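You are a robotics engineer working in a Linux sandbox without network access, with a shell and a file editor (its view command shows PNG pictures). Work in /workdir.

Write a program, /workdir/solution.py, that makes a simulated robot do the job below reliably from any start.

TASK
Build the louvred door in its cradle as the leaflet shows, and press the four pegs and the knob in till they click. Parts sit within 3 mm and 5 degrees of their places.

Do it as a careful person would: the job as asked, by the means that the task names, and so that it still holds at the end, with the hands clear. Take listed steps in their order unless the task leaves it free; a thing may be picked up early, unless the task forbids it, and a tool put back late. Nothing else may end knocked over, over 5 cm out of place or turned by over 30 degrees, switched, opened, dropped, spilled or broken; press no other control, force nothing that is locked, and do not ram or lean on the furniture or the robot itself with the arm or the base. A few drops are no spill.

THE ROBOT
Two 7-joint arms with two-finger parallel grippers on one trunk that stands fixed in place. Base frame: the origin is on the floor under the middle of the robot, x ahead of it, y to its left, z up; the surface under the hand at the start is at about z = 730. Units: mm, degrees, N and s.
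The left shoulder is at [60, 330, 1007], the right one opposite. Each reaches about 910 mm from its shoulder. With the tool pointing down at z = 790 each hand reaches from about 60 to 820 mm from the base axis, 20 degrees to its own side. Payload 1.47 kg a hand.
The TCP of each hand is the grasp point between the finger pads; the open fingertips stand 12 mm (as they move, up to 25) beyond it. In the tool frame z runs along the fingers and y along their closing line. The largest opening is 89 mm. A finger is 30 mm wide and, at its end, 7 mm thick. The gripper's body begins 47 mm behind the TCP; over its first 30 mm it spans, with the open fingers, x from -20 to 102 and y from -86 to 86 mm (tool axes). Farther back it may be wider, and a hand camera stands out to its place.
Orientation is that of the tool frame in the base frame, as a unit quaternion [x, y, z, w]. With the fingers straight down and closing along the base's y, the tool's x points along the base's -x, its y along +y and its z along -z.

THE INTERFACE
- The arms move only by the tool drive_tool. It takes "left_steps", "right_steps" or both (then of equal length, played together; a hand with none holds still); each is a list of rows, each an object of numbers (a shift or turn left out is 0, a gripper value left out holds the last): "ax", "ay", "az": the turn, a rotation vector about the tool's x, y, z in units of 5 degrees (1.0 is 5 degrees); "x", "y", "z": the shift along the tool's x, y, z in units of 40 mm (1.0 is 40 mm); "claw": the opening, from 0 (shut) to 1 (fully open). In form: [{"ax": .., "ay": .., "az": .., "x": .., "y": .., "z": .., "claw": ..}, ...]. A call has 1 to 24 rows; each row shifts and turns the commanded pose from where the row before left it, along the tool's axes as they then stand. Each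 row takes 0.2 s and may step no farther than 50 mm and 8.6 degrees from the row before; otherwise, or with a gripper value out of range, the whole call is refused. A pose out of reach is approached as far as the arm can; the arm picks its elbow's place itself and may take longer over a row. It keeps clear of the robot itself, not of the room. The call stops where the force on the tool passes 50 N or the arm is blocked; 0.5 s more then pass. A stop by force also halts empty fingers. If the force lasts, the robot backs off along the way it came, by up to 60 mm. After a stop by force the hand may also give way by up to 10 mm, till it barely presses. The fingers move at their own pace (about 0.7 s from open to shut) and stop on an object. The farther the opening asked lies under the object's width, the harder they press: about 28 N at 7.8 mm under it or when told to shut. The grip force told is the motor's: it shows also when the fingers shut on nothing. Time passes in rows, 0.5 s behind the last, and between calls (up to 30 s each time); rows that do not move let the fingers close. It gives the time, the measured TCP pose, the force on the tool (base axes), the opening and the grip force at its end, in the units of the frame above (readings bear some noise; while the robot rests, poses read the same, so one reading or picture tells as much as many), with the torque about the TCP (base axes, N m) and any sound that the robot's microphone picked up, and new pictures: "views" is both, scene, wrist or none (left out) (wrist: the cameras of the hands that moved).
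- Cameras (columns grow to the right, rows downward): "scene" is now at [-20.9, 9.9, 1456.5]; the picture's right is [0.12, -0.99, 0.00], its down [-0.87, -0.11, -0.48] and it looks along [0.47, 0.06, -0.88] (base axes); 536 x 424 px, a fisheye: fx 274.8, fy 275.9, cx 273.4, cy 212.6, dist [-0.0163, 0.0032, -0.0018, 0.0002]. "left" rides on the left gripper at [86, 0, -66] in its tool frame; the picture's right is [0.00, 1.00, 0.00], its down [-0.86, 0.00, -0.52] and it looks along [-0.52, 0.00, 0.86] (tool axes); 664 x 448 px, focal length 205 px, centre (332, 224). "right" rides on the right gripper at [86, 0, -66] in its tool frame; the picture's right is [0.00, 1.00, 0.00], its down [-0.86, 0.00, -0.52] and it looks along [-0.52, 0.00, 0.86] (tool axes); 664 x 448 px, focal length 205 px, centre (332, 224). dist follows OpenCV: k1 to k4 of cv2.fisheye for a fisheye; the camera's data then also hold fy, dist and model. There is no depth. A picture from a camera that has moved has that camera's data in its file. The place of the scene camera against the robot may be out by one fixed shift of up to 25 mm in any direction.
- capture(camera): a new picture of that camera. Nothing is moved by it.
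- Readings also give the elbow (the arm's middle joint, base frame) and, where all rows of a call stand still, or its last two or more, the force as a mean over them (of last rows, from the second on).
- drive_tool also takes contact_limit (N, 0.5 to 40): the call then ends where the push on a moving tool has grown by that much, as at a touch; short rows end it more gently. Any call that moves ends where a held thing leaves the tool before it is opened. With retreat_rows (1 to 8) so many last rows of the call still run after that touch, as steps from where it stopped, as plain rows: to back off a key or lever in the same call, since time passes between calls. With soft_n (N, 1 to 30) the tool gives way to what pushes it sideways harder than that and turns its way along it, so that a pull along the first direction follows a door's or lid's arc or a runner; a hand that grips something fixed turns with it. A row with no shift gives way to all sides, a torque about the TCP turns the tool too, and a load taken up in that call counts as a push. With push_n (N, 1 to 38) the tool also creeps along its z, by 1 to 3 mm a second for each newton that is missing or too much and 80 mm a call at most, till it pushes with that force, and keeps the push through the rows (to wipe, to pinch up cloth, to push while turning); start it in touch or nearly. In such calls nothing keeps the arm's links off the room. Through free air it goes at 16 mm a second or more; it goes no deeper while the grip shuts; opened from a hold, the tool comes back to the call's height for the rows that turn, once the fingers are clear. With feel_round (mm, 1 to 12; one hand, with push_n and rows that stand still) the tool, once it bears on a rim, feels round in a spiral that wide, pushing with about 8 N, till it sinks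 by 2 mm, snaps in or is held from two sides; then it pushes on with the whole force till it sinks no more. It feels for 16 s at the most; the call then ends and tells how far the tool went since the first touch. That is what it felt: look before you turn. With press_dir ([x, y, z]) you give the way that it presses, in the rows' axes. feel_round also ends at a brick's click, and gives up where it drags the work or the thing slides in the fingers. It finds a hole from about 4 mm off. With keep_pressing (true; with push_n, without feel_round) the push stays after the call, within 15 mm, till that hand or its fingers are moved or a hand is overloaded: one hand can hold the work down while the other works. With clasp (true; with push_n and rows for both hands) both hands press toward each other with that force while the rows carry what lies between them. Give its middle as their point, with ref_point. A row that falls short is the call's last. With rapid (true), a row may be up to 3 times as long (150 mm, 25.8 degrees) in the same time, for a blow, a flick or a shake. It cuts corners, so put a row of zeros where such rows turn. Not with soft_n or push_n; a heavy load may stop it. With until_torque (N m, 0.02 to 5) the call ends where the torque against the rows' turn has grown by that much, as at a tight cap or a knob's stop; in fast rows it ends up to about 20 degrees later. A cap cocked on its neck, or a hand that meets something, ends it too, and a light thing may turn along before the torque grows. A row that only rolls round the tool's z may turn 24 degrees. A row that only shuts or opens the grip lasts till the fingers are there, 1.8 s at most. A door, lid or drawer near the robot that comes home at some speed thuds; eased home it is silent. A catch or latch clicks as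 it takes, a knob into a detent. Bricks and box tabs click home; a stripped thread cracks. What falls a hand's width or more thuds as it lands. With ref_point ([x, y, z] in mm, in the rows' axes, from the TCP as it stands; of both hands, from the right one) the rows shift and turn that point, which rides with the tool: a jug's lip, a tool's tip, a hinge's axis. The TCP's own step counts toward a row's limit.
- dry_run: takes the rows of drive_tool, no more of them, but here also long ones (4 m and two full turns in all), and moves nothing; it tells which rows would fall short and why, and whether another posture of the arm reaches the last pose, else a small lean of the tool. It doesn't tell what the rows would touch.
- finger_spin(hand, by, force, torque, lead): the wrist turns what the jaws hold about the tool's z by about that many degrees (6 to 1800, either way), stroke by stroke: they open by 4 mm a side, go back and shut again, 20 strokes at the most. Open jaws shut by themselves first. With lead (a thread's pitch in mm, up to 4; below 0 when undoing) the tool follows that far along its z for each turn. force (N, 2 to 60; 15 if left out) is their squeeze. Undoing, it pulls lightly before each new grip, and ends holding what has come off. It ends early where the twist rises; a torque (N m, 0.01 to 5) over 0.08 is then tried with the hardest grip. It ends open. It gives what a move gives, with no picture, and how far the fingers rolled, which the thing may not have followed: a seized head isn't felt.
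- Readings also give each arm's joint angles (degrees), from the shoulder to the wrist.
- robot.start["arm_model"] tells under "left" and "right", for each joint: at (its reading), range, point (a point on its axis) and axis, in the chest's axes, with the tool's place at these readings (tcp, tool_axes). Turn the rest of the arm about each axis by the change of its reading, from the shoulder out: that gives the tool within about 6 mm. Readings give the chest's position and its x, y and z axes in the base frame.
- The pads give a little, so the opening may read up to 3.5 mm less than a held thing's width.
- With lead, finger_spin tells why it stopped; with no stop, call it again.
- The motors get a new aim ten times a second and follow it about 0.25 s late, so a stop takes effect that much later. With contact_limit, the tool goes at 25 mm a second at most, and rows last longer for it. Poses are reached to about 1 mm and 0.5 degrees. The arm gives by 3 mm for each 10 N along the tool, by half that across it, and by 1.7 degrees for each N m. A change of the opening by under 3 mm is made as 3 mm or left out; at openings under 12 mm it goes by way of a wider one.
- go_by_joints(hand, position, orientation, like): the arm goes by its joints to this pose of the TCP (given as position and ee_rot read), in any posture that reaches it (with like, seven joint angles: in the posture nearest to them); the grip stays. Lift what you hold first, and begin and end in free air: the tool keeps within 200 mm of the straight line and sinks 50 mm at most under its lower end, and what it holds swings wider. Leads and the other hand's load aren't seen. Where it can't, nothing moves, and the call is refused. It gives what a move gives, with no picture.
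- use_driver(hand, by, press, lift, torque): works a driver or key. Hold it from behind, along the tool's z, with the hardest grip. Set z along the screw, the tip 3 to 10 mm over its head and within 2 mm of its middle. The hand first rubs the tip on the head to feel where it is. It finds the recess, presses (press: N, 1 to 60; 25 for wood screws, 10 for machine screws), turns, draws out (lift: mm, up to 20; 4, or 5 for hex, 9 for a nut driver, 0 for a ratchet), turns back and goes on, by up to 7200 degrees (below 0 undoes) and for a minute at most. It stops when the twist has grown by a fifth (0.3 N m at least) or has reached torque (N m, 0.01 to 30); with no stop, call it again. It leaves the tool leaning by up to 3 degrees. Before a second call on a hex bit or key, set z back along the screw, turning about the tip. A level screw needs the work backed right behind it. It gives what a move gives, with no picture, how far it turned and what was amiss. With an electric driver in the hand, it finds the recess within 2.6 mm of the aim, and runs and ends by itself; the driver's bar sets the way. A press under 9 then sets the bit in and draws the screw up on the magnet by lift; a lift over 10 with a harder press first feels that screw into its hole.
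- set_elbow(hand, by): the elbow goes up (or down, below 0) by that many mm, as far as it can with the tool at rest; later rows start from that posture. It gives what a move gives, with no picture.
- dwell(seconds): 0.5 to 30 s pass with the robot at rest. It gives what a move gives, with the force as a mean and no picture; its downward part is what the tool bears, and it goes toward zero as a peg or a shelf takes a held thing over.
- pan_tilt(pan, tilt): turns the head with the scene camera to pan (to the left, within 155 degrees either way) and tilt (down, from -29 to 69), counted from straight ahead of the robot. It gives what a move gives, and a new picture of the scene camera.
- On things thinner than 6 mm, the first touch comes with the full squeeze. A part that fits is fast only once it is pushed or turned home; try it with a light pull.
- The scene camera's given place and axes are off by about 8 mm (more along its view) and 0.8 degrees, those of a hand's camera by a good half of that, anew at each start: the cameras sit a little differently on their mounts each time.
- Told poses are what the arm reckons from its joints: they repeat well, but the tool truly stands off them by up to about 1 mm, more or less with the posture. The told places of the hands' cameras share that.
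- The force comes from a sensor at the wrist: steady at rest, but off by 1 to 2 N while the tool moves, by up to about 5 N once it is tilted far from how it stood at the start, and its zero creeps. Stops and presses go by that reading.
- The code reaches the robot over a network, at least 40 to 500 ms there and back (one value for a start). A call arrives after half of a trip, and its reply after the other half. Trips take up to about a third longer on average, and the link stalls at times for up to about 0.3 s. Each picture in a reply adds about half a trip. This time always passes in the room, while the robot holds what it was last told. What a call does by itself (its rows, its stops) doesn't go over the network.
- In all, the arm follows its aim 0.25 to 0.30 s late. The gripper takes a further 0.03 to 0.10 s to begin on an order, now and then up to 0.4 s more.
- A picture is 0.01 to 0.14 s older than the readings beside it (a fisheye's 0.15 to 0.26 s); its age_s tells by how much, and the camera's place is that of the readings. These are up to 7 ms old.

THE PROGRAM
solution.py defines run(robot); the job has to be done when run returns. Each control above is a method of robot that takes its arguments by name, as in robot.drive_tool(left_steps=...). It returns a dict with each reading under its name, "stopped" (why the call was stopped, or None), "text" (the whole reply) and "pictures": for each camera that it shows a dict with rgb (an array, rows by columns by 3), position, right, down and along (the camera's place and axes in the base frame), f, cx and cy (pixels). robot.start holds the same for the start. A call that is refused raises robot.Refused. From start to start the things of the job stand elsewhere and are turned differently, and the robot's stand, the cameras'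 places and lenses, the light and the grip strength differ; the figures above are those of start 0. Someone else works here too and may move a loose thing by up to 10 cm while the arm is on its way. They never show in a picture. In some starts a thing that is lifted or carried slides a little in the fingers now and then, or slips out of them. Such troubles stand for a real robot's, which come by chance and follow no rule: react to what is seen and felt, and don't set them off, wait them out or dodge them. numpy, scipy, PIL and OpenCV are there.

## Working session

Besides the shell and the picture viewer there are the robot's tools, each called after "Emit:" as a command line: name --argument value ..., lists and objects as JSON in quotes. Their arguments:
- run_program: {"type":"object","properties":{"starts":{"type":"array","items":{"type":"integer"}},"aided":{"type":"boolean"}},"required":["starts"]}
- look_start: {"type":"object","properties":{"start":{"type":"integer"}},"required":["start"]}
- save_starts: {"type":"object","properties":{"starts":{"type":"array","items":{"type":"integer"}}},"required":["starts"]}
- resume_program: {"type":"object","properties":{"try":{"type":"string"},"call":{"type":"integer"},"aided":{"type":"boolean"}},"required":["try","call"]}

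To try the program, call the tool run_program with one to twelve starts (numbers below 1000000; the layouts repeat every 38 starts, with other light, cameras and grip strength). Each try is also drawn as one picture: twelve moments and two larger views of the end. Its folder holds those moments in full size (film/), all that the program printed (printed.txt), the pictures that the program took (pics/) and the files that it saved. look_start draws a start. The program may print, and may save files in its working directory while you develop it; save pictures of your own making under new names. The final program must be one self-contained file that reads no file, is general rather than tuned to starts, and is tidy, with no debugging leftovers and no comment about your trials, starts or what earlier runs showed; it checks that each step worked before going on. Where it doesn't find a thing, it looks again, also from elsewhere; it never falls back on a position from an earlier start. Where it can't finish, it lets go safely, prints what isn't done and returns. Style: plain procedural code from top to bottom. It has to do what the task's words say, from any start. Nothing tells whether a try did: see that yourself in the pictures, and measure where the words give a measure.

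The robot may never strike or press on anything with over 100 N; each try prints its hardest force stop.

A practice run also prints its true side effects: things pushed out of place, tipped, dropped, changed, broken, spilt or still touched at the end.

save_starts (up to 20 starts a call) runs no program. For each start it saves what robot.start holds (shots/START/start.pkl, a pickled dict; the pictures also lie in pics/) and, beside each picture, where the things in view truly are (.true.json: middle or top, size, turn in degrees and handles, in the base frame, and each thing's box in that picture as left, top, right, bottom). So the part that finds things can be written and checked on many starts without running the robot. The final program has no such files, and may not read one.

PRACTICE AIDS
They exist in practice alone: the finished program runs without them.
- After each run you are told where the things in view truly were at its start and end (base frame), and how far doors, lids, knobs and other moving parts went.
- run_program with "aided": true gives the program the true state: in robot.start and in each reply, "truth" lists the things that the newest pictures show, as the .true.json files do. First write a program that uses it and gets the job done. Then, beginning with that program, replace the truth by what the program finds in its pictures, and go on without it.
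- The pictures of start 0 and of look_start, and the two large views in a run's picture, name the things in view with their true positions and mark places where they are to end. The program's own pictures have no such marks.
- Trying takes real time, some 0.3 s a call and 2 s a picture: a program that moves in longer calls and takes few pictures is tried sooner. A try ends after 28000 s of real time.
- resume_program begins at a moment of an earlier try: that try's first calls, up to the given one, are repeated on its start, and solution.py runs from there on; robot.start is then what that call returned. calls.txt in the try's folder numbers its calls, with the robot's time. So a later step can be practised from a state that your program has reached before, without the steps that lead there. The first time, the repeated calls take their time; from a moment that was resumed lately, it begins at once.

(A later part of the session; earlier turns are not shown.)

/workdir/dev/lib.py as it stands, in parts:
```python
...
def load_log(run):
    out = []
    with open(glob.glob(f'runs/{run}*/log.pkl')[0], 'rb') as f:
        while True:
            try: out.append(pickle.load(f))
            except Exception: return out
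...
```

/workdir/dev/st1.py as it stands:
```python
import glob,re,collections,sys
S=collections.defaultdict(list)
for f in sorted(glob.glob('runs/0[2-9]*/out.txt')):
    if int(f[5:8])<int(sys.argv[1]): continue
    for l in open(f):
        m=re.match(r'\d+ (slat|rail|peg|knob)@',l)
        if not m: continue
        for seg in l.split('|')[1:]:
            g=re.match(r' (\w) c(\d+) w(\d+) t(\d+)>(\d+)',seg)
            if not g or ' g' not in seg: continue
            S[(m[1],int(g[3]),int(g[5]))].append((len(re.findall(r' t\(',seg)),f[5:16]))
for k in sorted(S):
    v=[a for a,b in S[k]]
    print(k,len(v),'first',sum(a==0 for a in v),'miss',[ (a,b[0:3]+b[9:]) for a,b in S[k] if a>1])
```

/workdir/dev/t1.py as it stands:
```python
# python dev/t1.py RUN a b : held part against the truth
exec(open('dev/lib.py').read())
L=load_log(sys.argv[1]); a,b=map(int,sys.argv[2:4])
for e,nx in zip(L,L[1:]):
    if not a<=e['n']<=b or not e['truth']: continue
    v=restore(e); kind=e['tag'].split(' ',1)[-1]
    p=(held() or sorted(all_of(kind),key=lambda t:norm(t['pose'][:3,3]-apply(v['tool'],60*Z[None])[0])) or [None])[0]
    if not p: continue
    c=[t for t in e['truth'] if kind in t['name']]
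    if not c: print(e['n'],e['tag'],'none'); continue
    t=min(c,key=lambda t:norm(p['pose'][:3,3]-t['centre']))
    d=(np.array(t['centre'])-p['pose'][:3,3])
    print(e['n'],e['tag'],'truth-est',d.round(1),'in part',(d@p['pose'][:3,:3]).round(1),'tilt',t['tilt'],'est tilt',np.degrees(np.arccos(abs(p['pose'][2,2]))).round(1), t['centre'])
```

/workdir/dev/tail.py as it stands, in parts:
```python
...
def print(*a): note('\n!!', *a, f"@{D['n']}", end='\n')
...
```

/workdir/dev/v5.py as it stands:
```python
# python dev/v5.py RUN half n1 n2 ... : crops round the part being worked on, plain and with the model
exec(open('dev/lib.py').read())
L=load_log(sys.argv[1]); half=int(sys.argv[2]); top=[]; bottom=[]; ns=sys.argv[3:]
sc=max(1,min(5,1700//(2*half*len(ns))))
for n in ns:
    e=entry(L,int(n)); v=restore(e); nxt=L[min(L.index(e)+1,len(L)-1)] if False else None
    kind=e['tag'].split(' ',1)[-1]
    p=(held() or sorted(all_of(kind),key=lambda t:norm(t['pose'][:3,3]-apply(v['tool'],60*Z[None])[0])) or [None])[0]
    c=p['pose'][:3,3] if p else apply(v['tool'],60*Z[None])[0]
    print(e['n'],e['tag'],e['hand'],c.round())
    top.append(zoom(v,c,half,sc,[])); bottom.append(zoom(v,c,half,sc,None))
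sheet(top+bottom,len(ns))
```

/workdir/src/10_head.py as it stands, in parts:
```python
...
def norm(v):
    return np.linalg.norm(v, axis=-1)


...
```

```bash
cd /workdir; sed -n 428,463p runs/039_start12/cmd.txt | cut -c1-110; python dev/t1.py 039_start12 418 456;  python dev/v5.py 039_start12 50 418 428 430 432 434
```

```text
428 921 dr r (353.2 110.3 947.8) w12.4 f(-1.7 -0.1 -0.1)  
429 924 dr r (397.5 109.6 948.6) w12.4 f(-1.7 -0.2 0.3) 6 
430 926 dr r (397.3 109.8 948.7) w12.4 f(-1.7 -0.4 0.0)  
431 928 dr r (397.6 110.6 947.5) w12.4 f(-1.7 -0.5 0.3) 6 
432 929 dr r (397.7 110.5 947.7) w12.4 f(-1.7 -0.5 0.3)  
433 932 dr r (418.8 110.3 945.8) w12.4 f(-1.9 -0.1 0.4) 5 
434 934 dr r (428.6 110.4 945.7) w12.4 f(-2.6 0.0 0.3) 4.5 stopped in row 8 (right hand): the force on the to
435 936 dr r (428.7 110.5 945.8) w12.4 f(-2.7 -0.1 0.3) 5.3999999999999995 stopped in row 4 (right hand): the 
436 938 dr r (418.4 110.4 945.6) w12.4 f(-2.1 0.3 0.2)  
437 939 dr r (418.5 110.9 946.7) w12.4 f(-1.6 -0.3 0.1) 5 
438 940 dr r (420.8 110.0 945.8) w12.4 f(-2.0 -0.1 0.0) 5 
439 943 dr r (428.5 110.2 945.6) w12.4 f(-2.3 -0.1 0.3) 4.5 stopped in row 7 (right hand): the force on the to
440 944 dr r (428.5 110.2 945.7) w12.4 f(-2.9 -0.4 0.5) 5.3999999999999995 stopped in row 4 (right hand): the 
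441 946 dr r (419.3 109.7 945.7) w12.4 f(-2.2 0.2 0.3)  
442 947 dr r (417.8 110.6 944.7) w12.4 f(-1.9 -0.4 0.3) 5 
443 949 dr r (421.3 110.1 943.9) w12.4 f(-2.0 0.3 0.7) 5 
444 952 dr r (435.6 110.1 943.0) w12.4 f(-2.0 0.3 -0.5) 4.5 stopped in row 10 (right hand): the force on the t
445 953 dr r (435.4 110.5 943.3) w12.4 f(-3.9 -0.6 -0.6) 7.6499999999999995 stopped in row 3 (right hand): the
446 955 dr r (419.0 109.6 943.5) w12.4 f(-1.3 0.1 -1.6)  
447 956 dr r (418.4 110.6 947.7) w12.4 f(-1.6 -0.4 -1.1) 5 
448 960 dr r (436.2 110.7 948.0) w12.4 f(-2.9 -0.5 -0.4) 4.5 stopped in row 12 (right hand): the force on the 
449 962 dr r (436.9 110.7 947.7) w12.4 f(-8.0 -1.4 -0.6) 7.6499999999999995 
450 964 dr r (441.6 111.1 948.9) w12.4 f(-9.2 -2.0 1.5) 7.6499999999999995 
451 966 dr r (442.2 111.8 948.3) w18.0 f(-1.7 0.0 0.4)  
452 968 dr r (390.5 110.1 973.4) w18.0 f(-1.7 -0.5 0.3)  
453 970 dr r (390.9 110.2 973.3) w88.8 f(-1.8 -0.4 0.2)  
454 973 go r (403.2 72.4 1003.9) w88.8 f(-0.3 0.4 0.3)  
455 974 go r (489.7 105.0 1016.4) w88.8 f(-0.5 0.4 0.1)  
456 976 dr r (489.9 104.6 1016.3) w88.8 f(0.0 0.2 -0.1)  
457 977 dr r (491.6 110.2 982.4) w88.8 f(0.2 -0.4 0.1)  
458 980 dr r (491.2 115.3 956.4) w88.8 f(0.1 0.0 0.2) 4.5 
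459 981 dr r (496.1 113.9 955.9) w88.8 f(0.1 -0.1 0.1)  
460 987 dr r (501.1 112.5 960.8) w46.0 f(6.1 -1.5 3.0)  
461 989 dr r (502.6 112.4 960.6) w55.6 f(-0.1 0.0 -0.2)  
462 991 dr r (502.6 112.4 960.6) w88.8 f(0.0 -0.1 0.0)  
463 993 dr r (495.5 103.5 1016.5) w88.8 f(0.2 -0.4 -0.5)  
418 pick peg truth-est [-0.  -0.3 -0.4] in part [ 0.2 -0.2 -0.4] tilt 0 est tilt 1.2 [320.0, 16.0, 759.0]
426 grip peg truth-est [0.4 0.3 0.7] in part [-0.1  0.5  0.7] tilt 1 est tilt 2.0 [321.0, 17.0, 808.0]
428 grip peg truth-est [-0.7  0.6 -0.3] in part [ 0.3 -0.6  0.7] tilt 89 est tilt 89.9 [386.0, 111.0, 946.0]
430 grip peg truth-est [0.4 0.1 0.5] in part [-0.5 -0.1 -0.4] tilt 89 est tilt 89.9 [431.0, 110.0, 948.0]
432 grip peg truth-est [0.1 0.6 0.2] in part [-0.2 -0.6 -0.1] tilt 90 est tilt 89.7 [431.0, 111.0, 947.0]
456 grip peg truth-est [-138.9   18.  -210. ] in part [-210.    17.7  139. ] tilt 90 est tilt 90.0 [342.0, 128.0, 736.0]
418 pick peg right [320.  16. 759.]
428 grip peg right [387. 110. 946.]
430 grip peg right [431. 110. 947.]
432 grip peg right [431. 110. 947.]
432 grip peg right [431. 110. 947.]
```

View /workdir/viz/a.png

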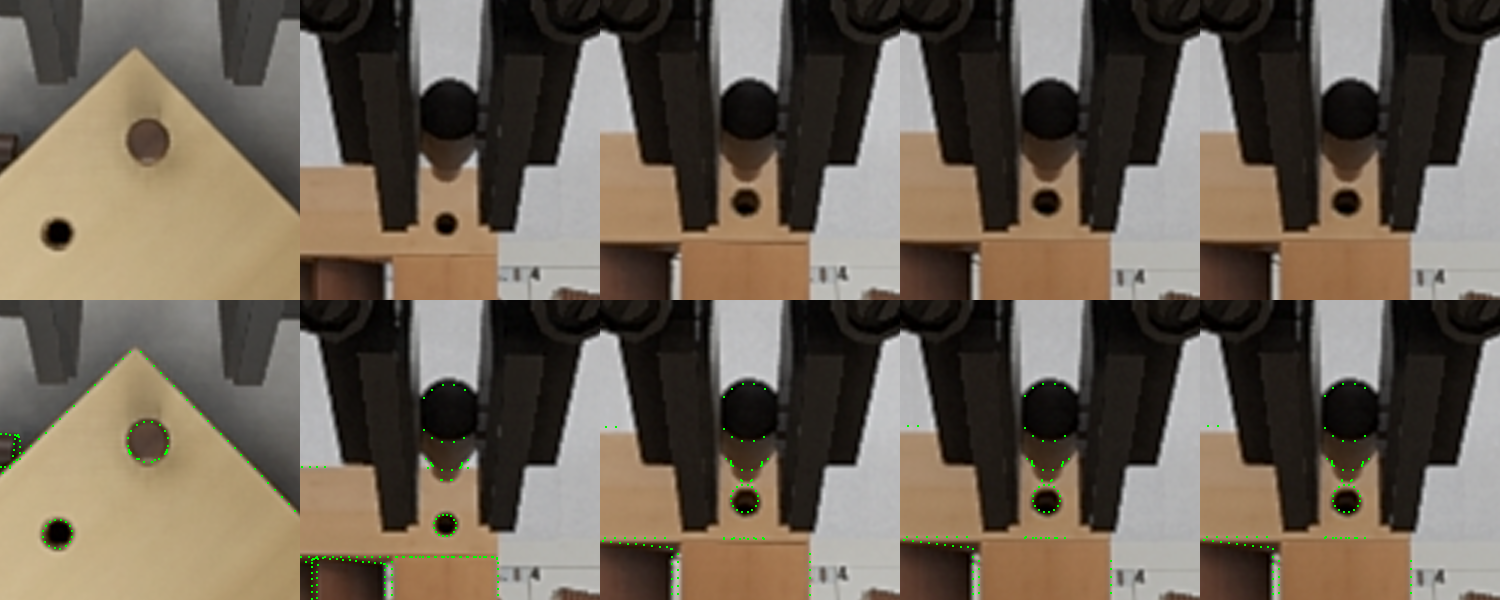

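```bash
cd /workdir; cat > dev/t2.py <<'E'
# true slides and swings at the last look before the first tap, against the grip as taken and as estimated
exec(open('dev/lib.py').read())
import collections
N=collections.Counter()
for run in sorted(glob.glob('runs/03[2389]*')+glob.glob('runs/04*')):
    L=load_log(run[5:]); out=[]
    for i,e in enumerate(L[2:-1],2):
        if not (e['tag'].startswith('grip') and e['n']-L[i-1]['n']==2 and L[i-1]['n']-L[i-2]['n']==2 and e['truth']): continue
        if not any(x['tag'].startswith('pick') for x in L[max(0,i-4):i]): continue
        p=[t for t in e['things'] if 'grip' in t]
        if not p: continue
        p=p[0]; kind=p['kind']; c=[t for t in e['truth'] if kind in t['name'] and norm(p['pose'][:3,3]-t['centre'])<40]
        if not c: continue
        t=min(c,key=lambda t:norm(p['pose'][:3,3]-t['centre'])); N[kind]+=1
        A=e['tool']@p['gripped']; B=e['tool']@p['grip']; tilt=lambda T:np.degrees(np.arccos(abs(T[2,2]))); tt=min(t['tilt'],180-t['tilt'])
        d=np.array(t['centre'])-A[:3,3]; d2=np.array(t['centre'])-B[:3,3]
        if abs(tt-tilt(A))>2.5 or abs(tt-tilt(B))>2.5 or norm(d)>2.7 or norm(d2)>2.7:
            out.append(f"{kind[:5]}@{e['n']} taken:{(d@e['tool'][:3,:3])[[0,2]].round().astype(int)}{tt-tilt(A):.0f}° est:{(d2@e['tool'][:3,:3])[[0,2]].round().astype(int)}{tt-tilt(B):.0f}°")
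    if out: print(run[5:],' | '.join(out))
print(N)
E
python dev/t2.py
```

```text
032_start0 hinge@52 taken:[0 0]89° est:[0 1]89° | slat@265 taken:[-3 -1]-2° est:[-2  1]-1° | knob @375 taken:[0 0]90° est:[0 0]90° | peg@487 taken:[-2  0]-1° est:[-3  1]-1° | peg@507 taken:[0 0]-3° est:[1 1]-3° | peg@597 taken:[-1  2]0° est:[-2  3]0°
032_start2 hinge@52 taken:[1 0]89° est:[1 1]90° | slat@289 taken:[4 1]-3° est:[0 0]-0° | knob @338 taken:[1 0]89° est:[1 0]90° | peg@515 taken:[0 0]-3° est:[5 0]-7°
032_start3 hinge@52 taken:[0 1]89° est:[0 1]89° | rail@101 taken:[-2  3]2° est:[ 0 -2]2° | rail@103 taken:[-2  2]-1° est:[ 1 -1]-0° | slat@237 taken:[0 3]-0° est:[1 3]-0° | knob @354 taken:[0 1]90° est:[0 1]90°
032_start4 hinge@52 taken:[1 0]89° est:[0 1]90° | slat@298 taken:[ 0 12]2° est:[ 0 12]2° | slat@345 taken:[1 4]-0° est:[0 3]-0° | knob @387 taken:[0 0]90° est:[0 0]90° | knob @389 taken:[0 0]89° est:[0 0]90° | peg@657 taken:[2 3]13° est:[ 0 -2]-17°
032_start5 hinge@53 taken:[0 1]88° est:[0 1]88°
032_start6 hinge@53 taken:[1 1]90° est:[1 1]90° | knob @413 taken:[-1  1]90° est:[-1  0]90°
033_start0 hinge@54 taken:[1 0]90° est:[1 0]90° | knob @350 taken:[1 0]90° est:[1 0]90° | knob @352 taken:[1 0]90° est:[1 0]90° | peg@485 taken:[-4 -1]0° est:[-3  0]0°
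033_start10 hinge@51 taken:[0 1]89° est:[0 0]89° | hinge@53 taken:[0 0]88° est:[0 0]89° | knob @404 taken:[0 0]90° est:[0 0]90° | knob @406 taken:[0 0]90° est:[0 0]90° | peg@686 taken:[2 0]0° est:[ 4 -3]0°
033_start6 hinge@55 taken:[0 1]90° est:[0 1]90° | knob @375 taken:[-1  1]90° est:[-1  1]90° | knob @377 taken:[-1  1]90° est:[-1  1]90° | peg@667 taken:[2 0]0° est:[2 1]0°
033_start7 hinge@54 taken:[1 1]89° est:[1 1]89° | rail@83 taken:[1 4]0° est:[ 0 -3]4° | slat@386 taken:[1 3]-1° est:[0 2]-0° | slat@434 taken:[1 5]-1° est:[-1  4]1°
033_start8 hinge@54 taken:[1 1]90° est:[0 1]90° | knob @359 taken:[1 0]90° est:[ 1 -1]90°
033_start9 hinge@51 taken:[0 1]89° est:[-1  1]90° | hinge@53 taken:[0 1]89° est:[-1  1]89° | rail@99 taken:[-5 11]-1° est:[0 0]-0° | rail@101 taken:[-4 11]-0° est:[ 1 -1]1° | slat@149 taken:[0 6]1° est:[0 6]1° | knob @345 taken:[-1  0]90° est:[0 0]90° | peg@479 taken:[ 1 -3]-2° est:[ 3 -1]-2°
038_start17 hinge@54 taken:[-1  1]90° est:[0 1]90° | slat@258 taken:[-3 -1]2° est:[-1  0]3° | slat@323 taken:[0 1]1° est:[-8 -3]7°
038_start18 hinge@54 taken:[0 1]89° est:[0 1]89° | knob @355 taken:[1 0]90° est:[1 0]90° | peg@471 taken:[0 0]2° est:[-1  0]-3°
038_start19 hinge@53 taken:[0 0]89° est:[0 1]90° | knob @394 taken:[-1  0]90° est:[0 0]90° | peg@628 taken:[ 2 -1]-1° est:[3 0]-1°
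038_start23 hinge@54 taken:[0 1]90° est:[0 1]90° | slat@257 taken:[1 5]-1° est:[0 5]1° | knob @484 taken:[0 0]90° est:[0 0]90° | knob @486 taken:[0 0]90° est:[0 0]90°
038_start28 hinge@54 taken:[0 1]89° est:[0 1]90° | rail@83 taken:[-1 -1]-2° est:[ 2 -2]-0° | knob @382 taken:[0 1]90° est:[0 1]90° | peg@617 taken:[2 0]0° est:[3 1]0°
038_start33 hinge@54 taken:[0 1]90° est:[0 2]90° | slat@126 taken:[3 0]-2° est:[1 0]-0° | slat@226 taken:[ 1 15]-2° est:[-3 14]2° | slat@308 taken:[-3 12]0° est:[-5 12]1° | knob @421 taken:[0 0]90° est:[0 0]90° | knob @423 taken:[0 0]89° est:[0 0]90° | peg@545 taken:[3 0]0° est:[ 2 -5]0° | peg@650 taken:[0 3]0° est:[-3  2]0°
039_start12 hinge@54 taken:[-1 -1]89° est:[-1 -1]89° | rail@109 taken:[ 2 -2]-2° est:[ 1 -1]-0° | knob @359 taken:[0 0]89° est:[0 0]89° | peg@949 taken:[1 0]1° est:[ 2 -2]-4°
039_start15 hinge@54 taken:[0 1]90° est:[0 1]90° | rail@113 taken:[-11  11]6° est:[-11   7]7° | slat@364 taken:[-1  3]0° est:[-1  3]0° | slat@438 taken:[-2  3]-2° est:[3 4]3° | knob @536 taken:[-1  1]90° est:[-1  1]90° | knob @538 taken:[-1  0]90° est:[-1  0]90° | peg@613 taken:[ 0 -1]1° est:[7 6]-24°
039_start17 hinge@54 taken:[0 1]90° est:[0 1]90° | slat@323 taken:[-1  1]0° est:[1 5]3° | knob @619 taken:[-1  1]90° est:[-1  1]90° | peg@872 taken:[ 2 -2]-1° est:[3 0]-1°
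039_start22 hinge@54 taken:[-1  1]89° est:[-1  1]89° | rail@84 taken:[0 4]-0° est:[0 1]-0° | slat@214 taken:[2 4]-3° est:[-10   3]9° | slat@334 taken:[-1  6]-1° est:[-2  6]0° | slat@370 taken:[1 1]-1° est:[-9 -6]9° | knob @425 taken:[0 1]90° est:[0 1]90° | knob @427 taken:[0 1]90° est:[0 1]90° | peg@753 taken:[ 2 -2]-1° est:[3 0]-1°
039_start23 hinge@54 taken:[0 1]89° est:[0 1]90° | rail@137 taken:[-1  2]0° est:[-2  3]1°
039_start26 hinge@51 taken:[0 0]89° est:[-1  1]89° | hinge@53 taken:[ 0 -1]89° est:[0 0]89° | knob @361 taken:[-1  0]90° est:[-1  0]90° | knob @363 taken:[-1  0]90° est:[-1  0]90°
039_start27 hinge@54 taken:[0 1]89° est:[0 1]89° | slat@265 taken:[1 0]1° est:[3 1]2° | knob @508 taken:[0 0]90° est:[0 0]90° | knob @510 taken:[1 0]90° est:[1 0]90° | peg@684 taken:[1 0]1° est:[-1  1]-7° | peg@707 taken:[-3 -1]0° est:[-2  0]-0°
039_start31 hinge@54 taken:[0 0]89° est:[0 1]90° | rail@83 taken:[ 1 -1]-0° est:[ 2 -2]-0° | rail@158 taken:[2 1]1° est:[3 0]1° | slat@327 taken:[1 2]-1° est:[-13  -9]14° | slat@440 taken:[-10 -12]-14° est:[3 5]3° | knob @514 taken:[-2  1]89° est:[-2  0]89°
039_start35 hinge@54 taken:[-1  0]90° est:[1 0]89° | slat@181 taken:[0 4]-0° est:[-2  3]0° | slat@301 taken:[3 1]-3° est:[-1  1]0° | knob @351 taken:[0 0]90° est:[0 0]90° | peg@491 taken:[ 2 -2]0° est:[4 0]0°
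039_start7 hinge@54 taken:[1 1]90° est:[1 1]90° | rail@83 taken:[-1  4]0° est:[1 3]1° | slat@263 taken:[-1  3]-1° est:[-2  2]-0° | knob @596 taken:[1 5]90° est:[1 0]90° | peg@819 taken:[1 0]0° est:[-1  2]-6° | peg@844 taken:[2 1]1° est:[2 2]0°
Counter({'slat': 257, 'peg': 121, 'rail': 78, 'knob stile': 34, 'hinge stile': 31})
```

```bash
cd /workdir; grep -h -E "slat@.*h\(" runs/039*/out.txt | cut -c1-330;  python dev/v5.py 039_start22 60 212 214 368 370; cp viz/a.png viz/b.png; python dev/v5.py 039_start31 60 325 327 436 440; python -c "
import cv2,numpy as np
a=cv2.imread('viz/b.png');b=cv2.imread('viz/a.png');cv2.imwrite('viz/a.png',cv2.resize(np.vstack([a,b]),None,fx=0.85,fy=0.85,interpolation=cv2.INTER_AREA))"
```

```text
8 slat@419 | R c9 w6 t15>15 d3.3 m89@423 g6.0 h(1.2 0.1 -3.0)@434 h(-0.8 0.0 -2.2)@436 h(1.1 -0.1 3.0)@438 T(-0.1 0.4 10.3) p2.0 m64@443 t=733
11 slat@496 | R c9 w6 t15>15 d3.9 m78@500 g6.0 h(-0.9 0.8 -1.9)@514 T(0.3 -0.8 10.7) p0.2 m80@520 t=848
8 slat@305 | L c12 w6 t60>60 d1.3 m86@309 g6.0 h(0.5 -0.4 -2.8)@321 t(0.5 0.1 -0.3) t(0.4 -0.0 -0.2) t(0.7 -2.2 -0.3) t(0.8 2.7 -0.1) h(-0.6 0.8 2.7)@344 h(0.6 -0.6 -2.8)@348 felt(-1.1 0.5) t(0.7 -0.3 -0.5) t(-0.1 0.2 0.4) t(2.0 -0.4 -0.4) t(0.4 -2.9 0.0) t(0.2 3.4 0.8) h(-0.3 0.9 2.8)@385 h(0.7 -0.7 -2.8)@389 felt(0.6 -0.3) t(0
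9 slat@442 | L c7 w6 t30>30 d0.6 m88@446 g6.0 h(-0.8 0.5 -2.8)@460 t(0.8 0.3 0.7) t(1.0 0.1 0.6) t(0.8 -1.5 0.4) t(0.2 2.0 0.8) h(0.7 -0.5 2.8)@486 felt(-0.6 1.0) T(0.3 -0.2 10.7) p3.6 m76@502 t=1151
11 slat@527 | R c9 w6 t30>30 d0.3 m79@531 g6.0 h(0.2 0.6 2.3)@541 h(0.1 -0.2 -2.2)@543 ~(0.7 0.2 3.2) t(0.8 0.6 3.3) T(-0.4 0.2 11.3) | L c11 w6 t45>45 d4.0 m84@563 g6.0 t(0.3 -0.1 -0.4) t(0.6 0.2 -0.3) t(0.1 -3.4 -0.2) T(0.1 2.2 10.9) p2.3 m85@600 t=1363
6 slat@196 | L c5 w6 t0>0 d2.5 m80@200 g6.1 h(0.0 -0.1 3.1)@210 h(0.2 0.3 8.8)@212 t(0.4 -1.0 0.0) t(0.3 -0.6 -0.2) t(0.5 -2.0 -0.1) t(0.5 1.2 -0.6) h(0.1 -0.1 -11.8)@235 h(-0.6 -0.4 3.0)@239 felt(0.1 3.0) T(0.0 -0.8 11.3) p0.3 m87@248 t=499
11 slat@352 | L c11 w6 t44>45 d2.3 m83@356 g6.1 h(0.8 -0.5 10.4)@368 t(0.7 -1.1 0.8) t(0.2 -1.1 0.5) t(0.0 -2.1 0.9) t(1.1 1.3 0.3) h(-0.7 0.3 -9.7)@392 felt(-1.4 1.4) ~(-0.1 0.9 2.3) T(-0.3 0.5 10.5) p1.6 m92@410 t=806
9 slat@309 | L c10 w6 t45>45 d3.1 m58@313 g6.1 h(1.0 -0.3 14.8)@325 h(-1.3 0.8 -14.8)@327 ~(0.2 0.7 2.5) T(0.2 0.5 11.0) p-0.4 m55@337 t=615
11 slat@399 | R c6 w6 t15>15 d1.4 m79@403 g6.1 T(-0.3 0.2 10.6) | L c11 w6 t45>45 d3.2 m77@426 g6.1 h(0.4 -0.5 -17.1)@438 t(0.9 -0.9 -0.8) t(1.0 -1.1 -0.6) t(0.7 -1.9 -0.8) t(0.6 1.4 -0.9) h(-0.2 0.0 17.1)@465 h(-0.2 1.0 -21.2)@467 felt(0.9 -0.4) t(0.5 -0.5 -0.3) t(-0.5 -0.5 -0.4) t(1.4 -1.1 -0.3) t(0.7 -4.4 -0.8) T(-0.2 2.7 10.
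10 slat@283 | R c6 w6 t0>0 d5.0 m56@287 g5.9 h(1.2 0.7 2.7)@297 s35@301 T(0.5 -0.0 12.1) p-0.4 m82@308 t=627
10 slat@354 | R c4 w6 t0>0 d1.4 m69@358 g6.0 T(0.6 -0.1 10.5) | L c9 w6 t30>30 d1.2 m37@384 g6.0 s36@396 t(0.5 -0.1 0.2) t(0.2 -0.9 0.4) t(0.5 -2.3 0.6) t(0.8 1.6 0.6) s32@415 s30@417 s34@419 felt(-0.1 0.2) t(0.5 -0.7 0.6) t(-0.6 -0.8 0.5) t(1.5 -0.6 0.7) t(0.5 -4.1 0.7) t(-0.2 2.5 0.9) s24@449 h(-0.2 -0.2 -2.9)@451 s24@451 s30@
212 grip slat left [522. 287. 916.]
214 grip slat left [545. 287. 915.]
368 grip slat left [523. 157. 914.]
370 grip slat left [545. 148. 915.]
325 grip slat left [571. 154. 914.]
327 grip slat left [595. 154. 913.]
436 grip slat left [552. 115. 914.]
440 grip slat left [595.  99. 913.]
```

View /workdir/viz/a.png

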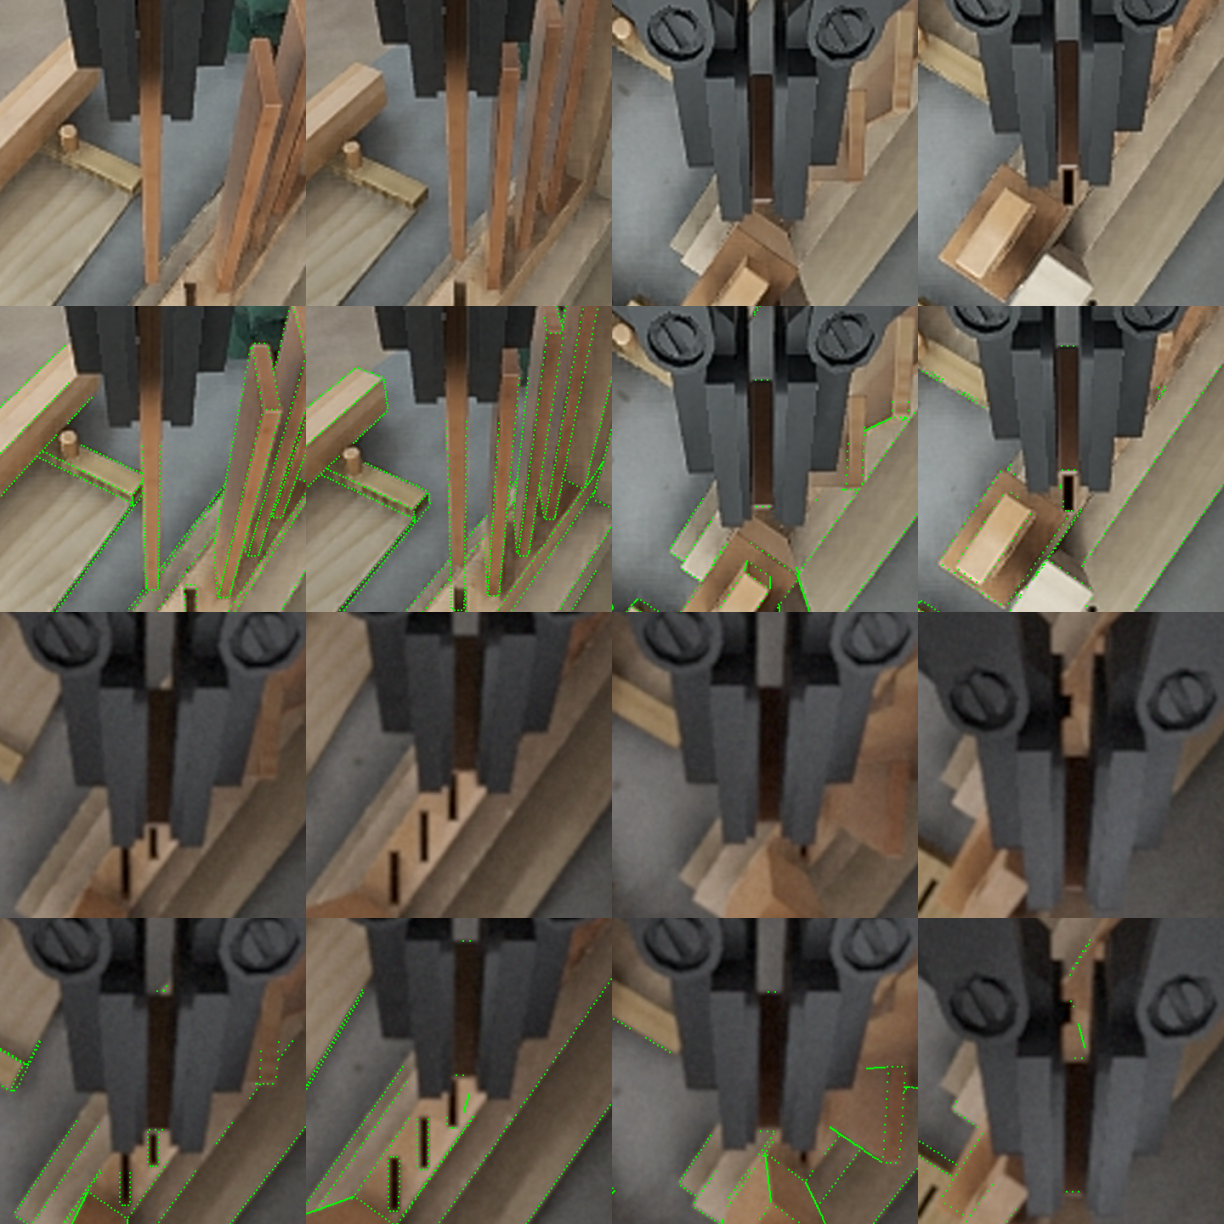

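```bash
cd /workdir; python dev/st1.py 39 | cut -c1-200; python dev/t1.py 039_start31 426 470 | cut -c1-110; python dev/t1.py 039_start17 309 390 | cut -c1-110;  python dev/t1.py 039_start7 384 460 | cut -c1-110
```

```text
('knob', 24, 45) 1 first 1 miss []
('knob', 24, 47) 3 first 2 miss [(2, '03935')]
('knob', 24, 52) 1 first 0 miss [(3, '03922')]
('knob', 24, 60) 3 first 0 miss [(13, '03915'), (3, '03927')]
('peg', 8, 0) 6 first 6 miss []
('peg', 12, 0) 2 first 2 miss []
('peg', 12, 15) 1 first 1 miss []
('peg', 12, 30) 1 first 1 miss []
('peg', 12, 33) 1 first 1 miss []
('peg', 12, 45) 17 first 13 miss [(6, '03912'), (3, '03915'), (3, '03922'), (2, '03931')]
('peg', 12, 52) 3 first 3 miss []
('peg', 12, 61) 2 first 1 miss [(4, '03915')]
('peg', 42, 0) 5 first 5 miss []
('rail', 10, 45) 1 first 0 miss [(19, '03915')]
('rail', 28, 0) 1 first 1 miss []
('rail', 40, 15) 15 first 14 miss []
('rail', 40, 45) 1 first 1 miss []
('rail', 40, 60) 1 first 1 miss []
('rail', 40, 75) 2 first 2 miss []
('slat', 6, 0) 31 first 27 miss [(4, '03922')]
('slat', 6, 15) 39 first 36 miss []
('slat', 6, 30) 20 first 16 miss [(4, '03917'), (2, '03931'), (11, '0397/')]
('slat', 6, 45) 9 first 3 miss [(3, '03917'), (4, '03922'), (4, '03927'), (4, '03927'), (2, '03927'), (8, '03931')]
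('slat', 6, 60) 1 first 0 miss [(15, '03917')]
('slat', 30, 75) 1 first 1 miss []
426 pick slat truth-est [ 0.   0.4 -1.3] in part [-0.  -0.4 -1.3] tilt 0 est tilt 0.1 [580.0, -175.0, 808.0]
436 grip slat truth-est [ 1.7 -1.3 -0. ] in part [-0.7  2.  -0. ] tilt 1 est tilt 0.2 [554.0, 114.0, 914.0]
438 grip slat truth-est [ 1.2 -1.7  0.2] in part [0.  2.1 0.2] tilt 1 est tilt 0.4 [575.0, 106.0, 914.0]
440 grip slat truth-est [ 4.4 -3.6  0.4] in part [-1.6  5.5  0.5] tilt 3 est tilt 0.4 [599.0, 95.0, 913.0]
465 grip slat truth-est [ 1.6 -2.5 -0.8] in part [0.1 3.  0.1] tilt 16 est tilt 17.0 [542.0, 131.0, 915.0]
467 grip slat truth-est [-10.2  13.9   1.6] in part [  0.4 -17.2   1.6] tilt 16 est tilt 0.2 [563.0, 121.0, 91
469 grip slat truth-est [ 4.  -4.   1.5] in part [-1.   5.5  1.6] tilt 3 est tilt 0.4 [599.0, 95.0, 914.0]
309 pick slat truth-est [-1.   0.4 -1.4] in part [-0.9  0.4 -1.4] tilt 0 est tilt 0.4 [737.0, -78.0, 808.0]
319 grip slat truth-est [-0.4 -1.  -1.3] in part [-1.  -0.6 -1.3] tilt 0 est tilt 0.2 [550.0, 232.0, 913.0]
321 grip slat truth-est [ 0.  -0.6 -1. ] in part [-0.3 -0.5 -1. ] tilt 0 est tilt 0.1 [572.0, 232.0, 914.0]
323 grip slat truth-est [ 3.7 -2.8 -1.6] in part [ 1.4 -4.4 -1.6] tilt 3 est tilt 0.2 [599.0, 229.0, 913.0]
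344 grip slat truth-est [ 2.8 -2.5 -1.9] in part [ 0.9 -3.7 -1.7] tilt 1 est tilt 2.9 [551.0, 233.0, 913.0]
346 grip slat truth-est [-0.7  0.2 -1. ] in part [-0.5  0.5 -1. ] tilt 1 est tilt 0.1 [572.0, 233.0, 915.0]
348 grip slat truth-est [-0.2 -1.  -0.8] in part [-0.8 -0.7 -0.8] tilt 0 est tilt 0.2 [595.0, 231.0, 914.0]
385 grip slat truth-est [ 1.6 -2.2 -0.6] in part [ 0.1 -2.7 -0.4] tilt 2 est tilt 3.1 [549.0, 233.0, 913.0]
387 grip slat truth-est [-1.4  0.7  0.2] in part [-0.8  1.4  0.2] tilt 1 est tilt 0.4 [572.0, 233.0, 915.0]
389 grip slat truth-est [-1.2  0.7  0.2] in part [-0.6  1.2  0.2] tilt 2 est tilt 0.3 [594.0, 233.0, 915.0]
384 pick slat truth-est [2.3 0.3 0. ] in part [ 2.3  0.3 -0. ] tilt 1 est tilt 0.4 [581.0, -225.0, 809.0]
394 grip slat truth-est [-0.9 -0.   0. ] in part [-0.8  0.5  0. ] tilt 1 est tilt 0.1 [549.0, 78.0, 914.0]
396 grip slat truth-est [-1.  -0.4 -0.3] in part [-1.   0.2 -0.3] tilt 0 est tilt 0.2 [572.0, 78.0, 915.0]
398 grip slat truth-est [-1.7 -0.6 -0.1] in part [-1.8  0.5 -0.1] tilt 1 est tilt 0.2 [593.0, 77.0, 915.0]
415 grip slat truth-est [-3.5  1.3 -0.6] in part [-2.2  3.1 -0.6] tilt 1 est tilt 0.9 [548.0, 78.0, 913.0]
417 grip slat truth-est [-2.   0.5 -0.2] in part [-1.4  1.5 -0.2] tilt 1 est tilt 0.1 [570.0, 78.0, 915.0]
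419 grip slat truth-est [-2.1  0.4 -0.9] in part [-1.5  1.5 -0.9] tilt 1 est tilt 0.4 [593.0, 79.0, 914.0]
449 grip slat truth-est [-3.1  1.9  0.2] in part [-1.5  3.3  0.2] tilt 2 est tilt 0.1 [547.0, 80.0, 914.0]
451 grip slat truth-est [-3.4  2.   0.6] in part [-1.6  3.6  0.6] tilt 3 est tilt 0.2 [569.0, 80.0, 916.0]
453 grip slat truth-est [-0.6 -0.9  0.4] in part [-1.  -0.3  0.4] tilt 0 est tilt 0.2 [594.0, 77.0, 916.0]
```

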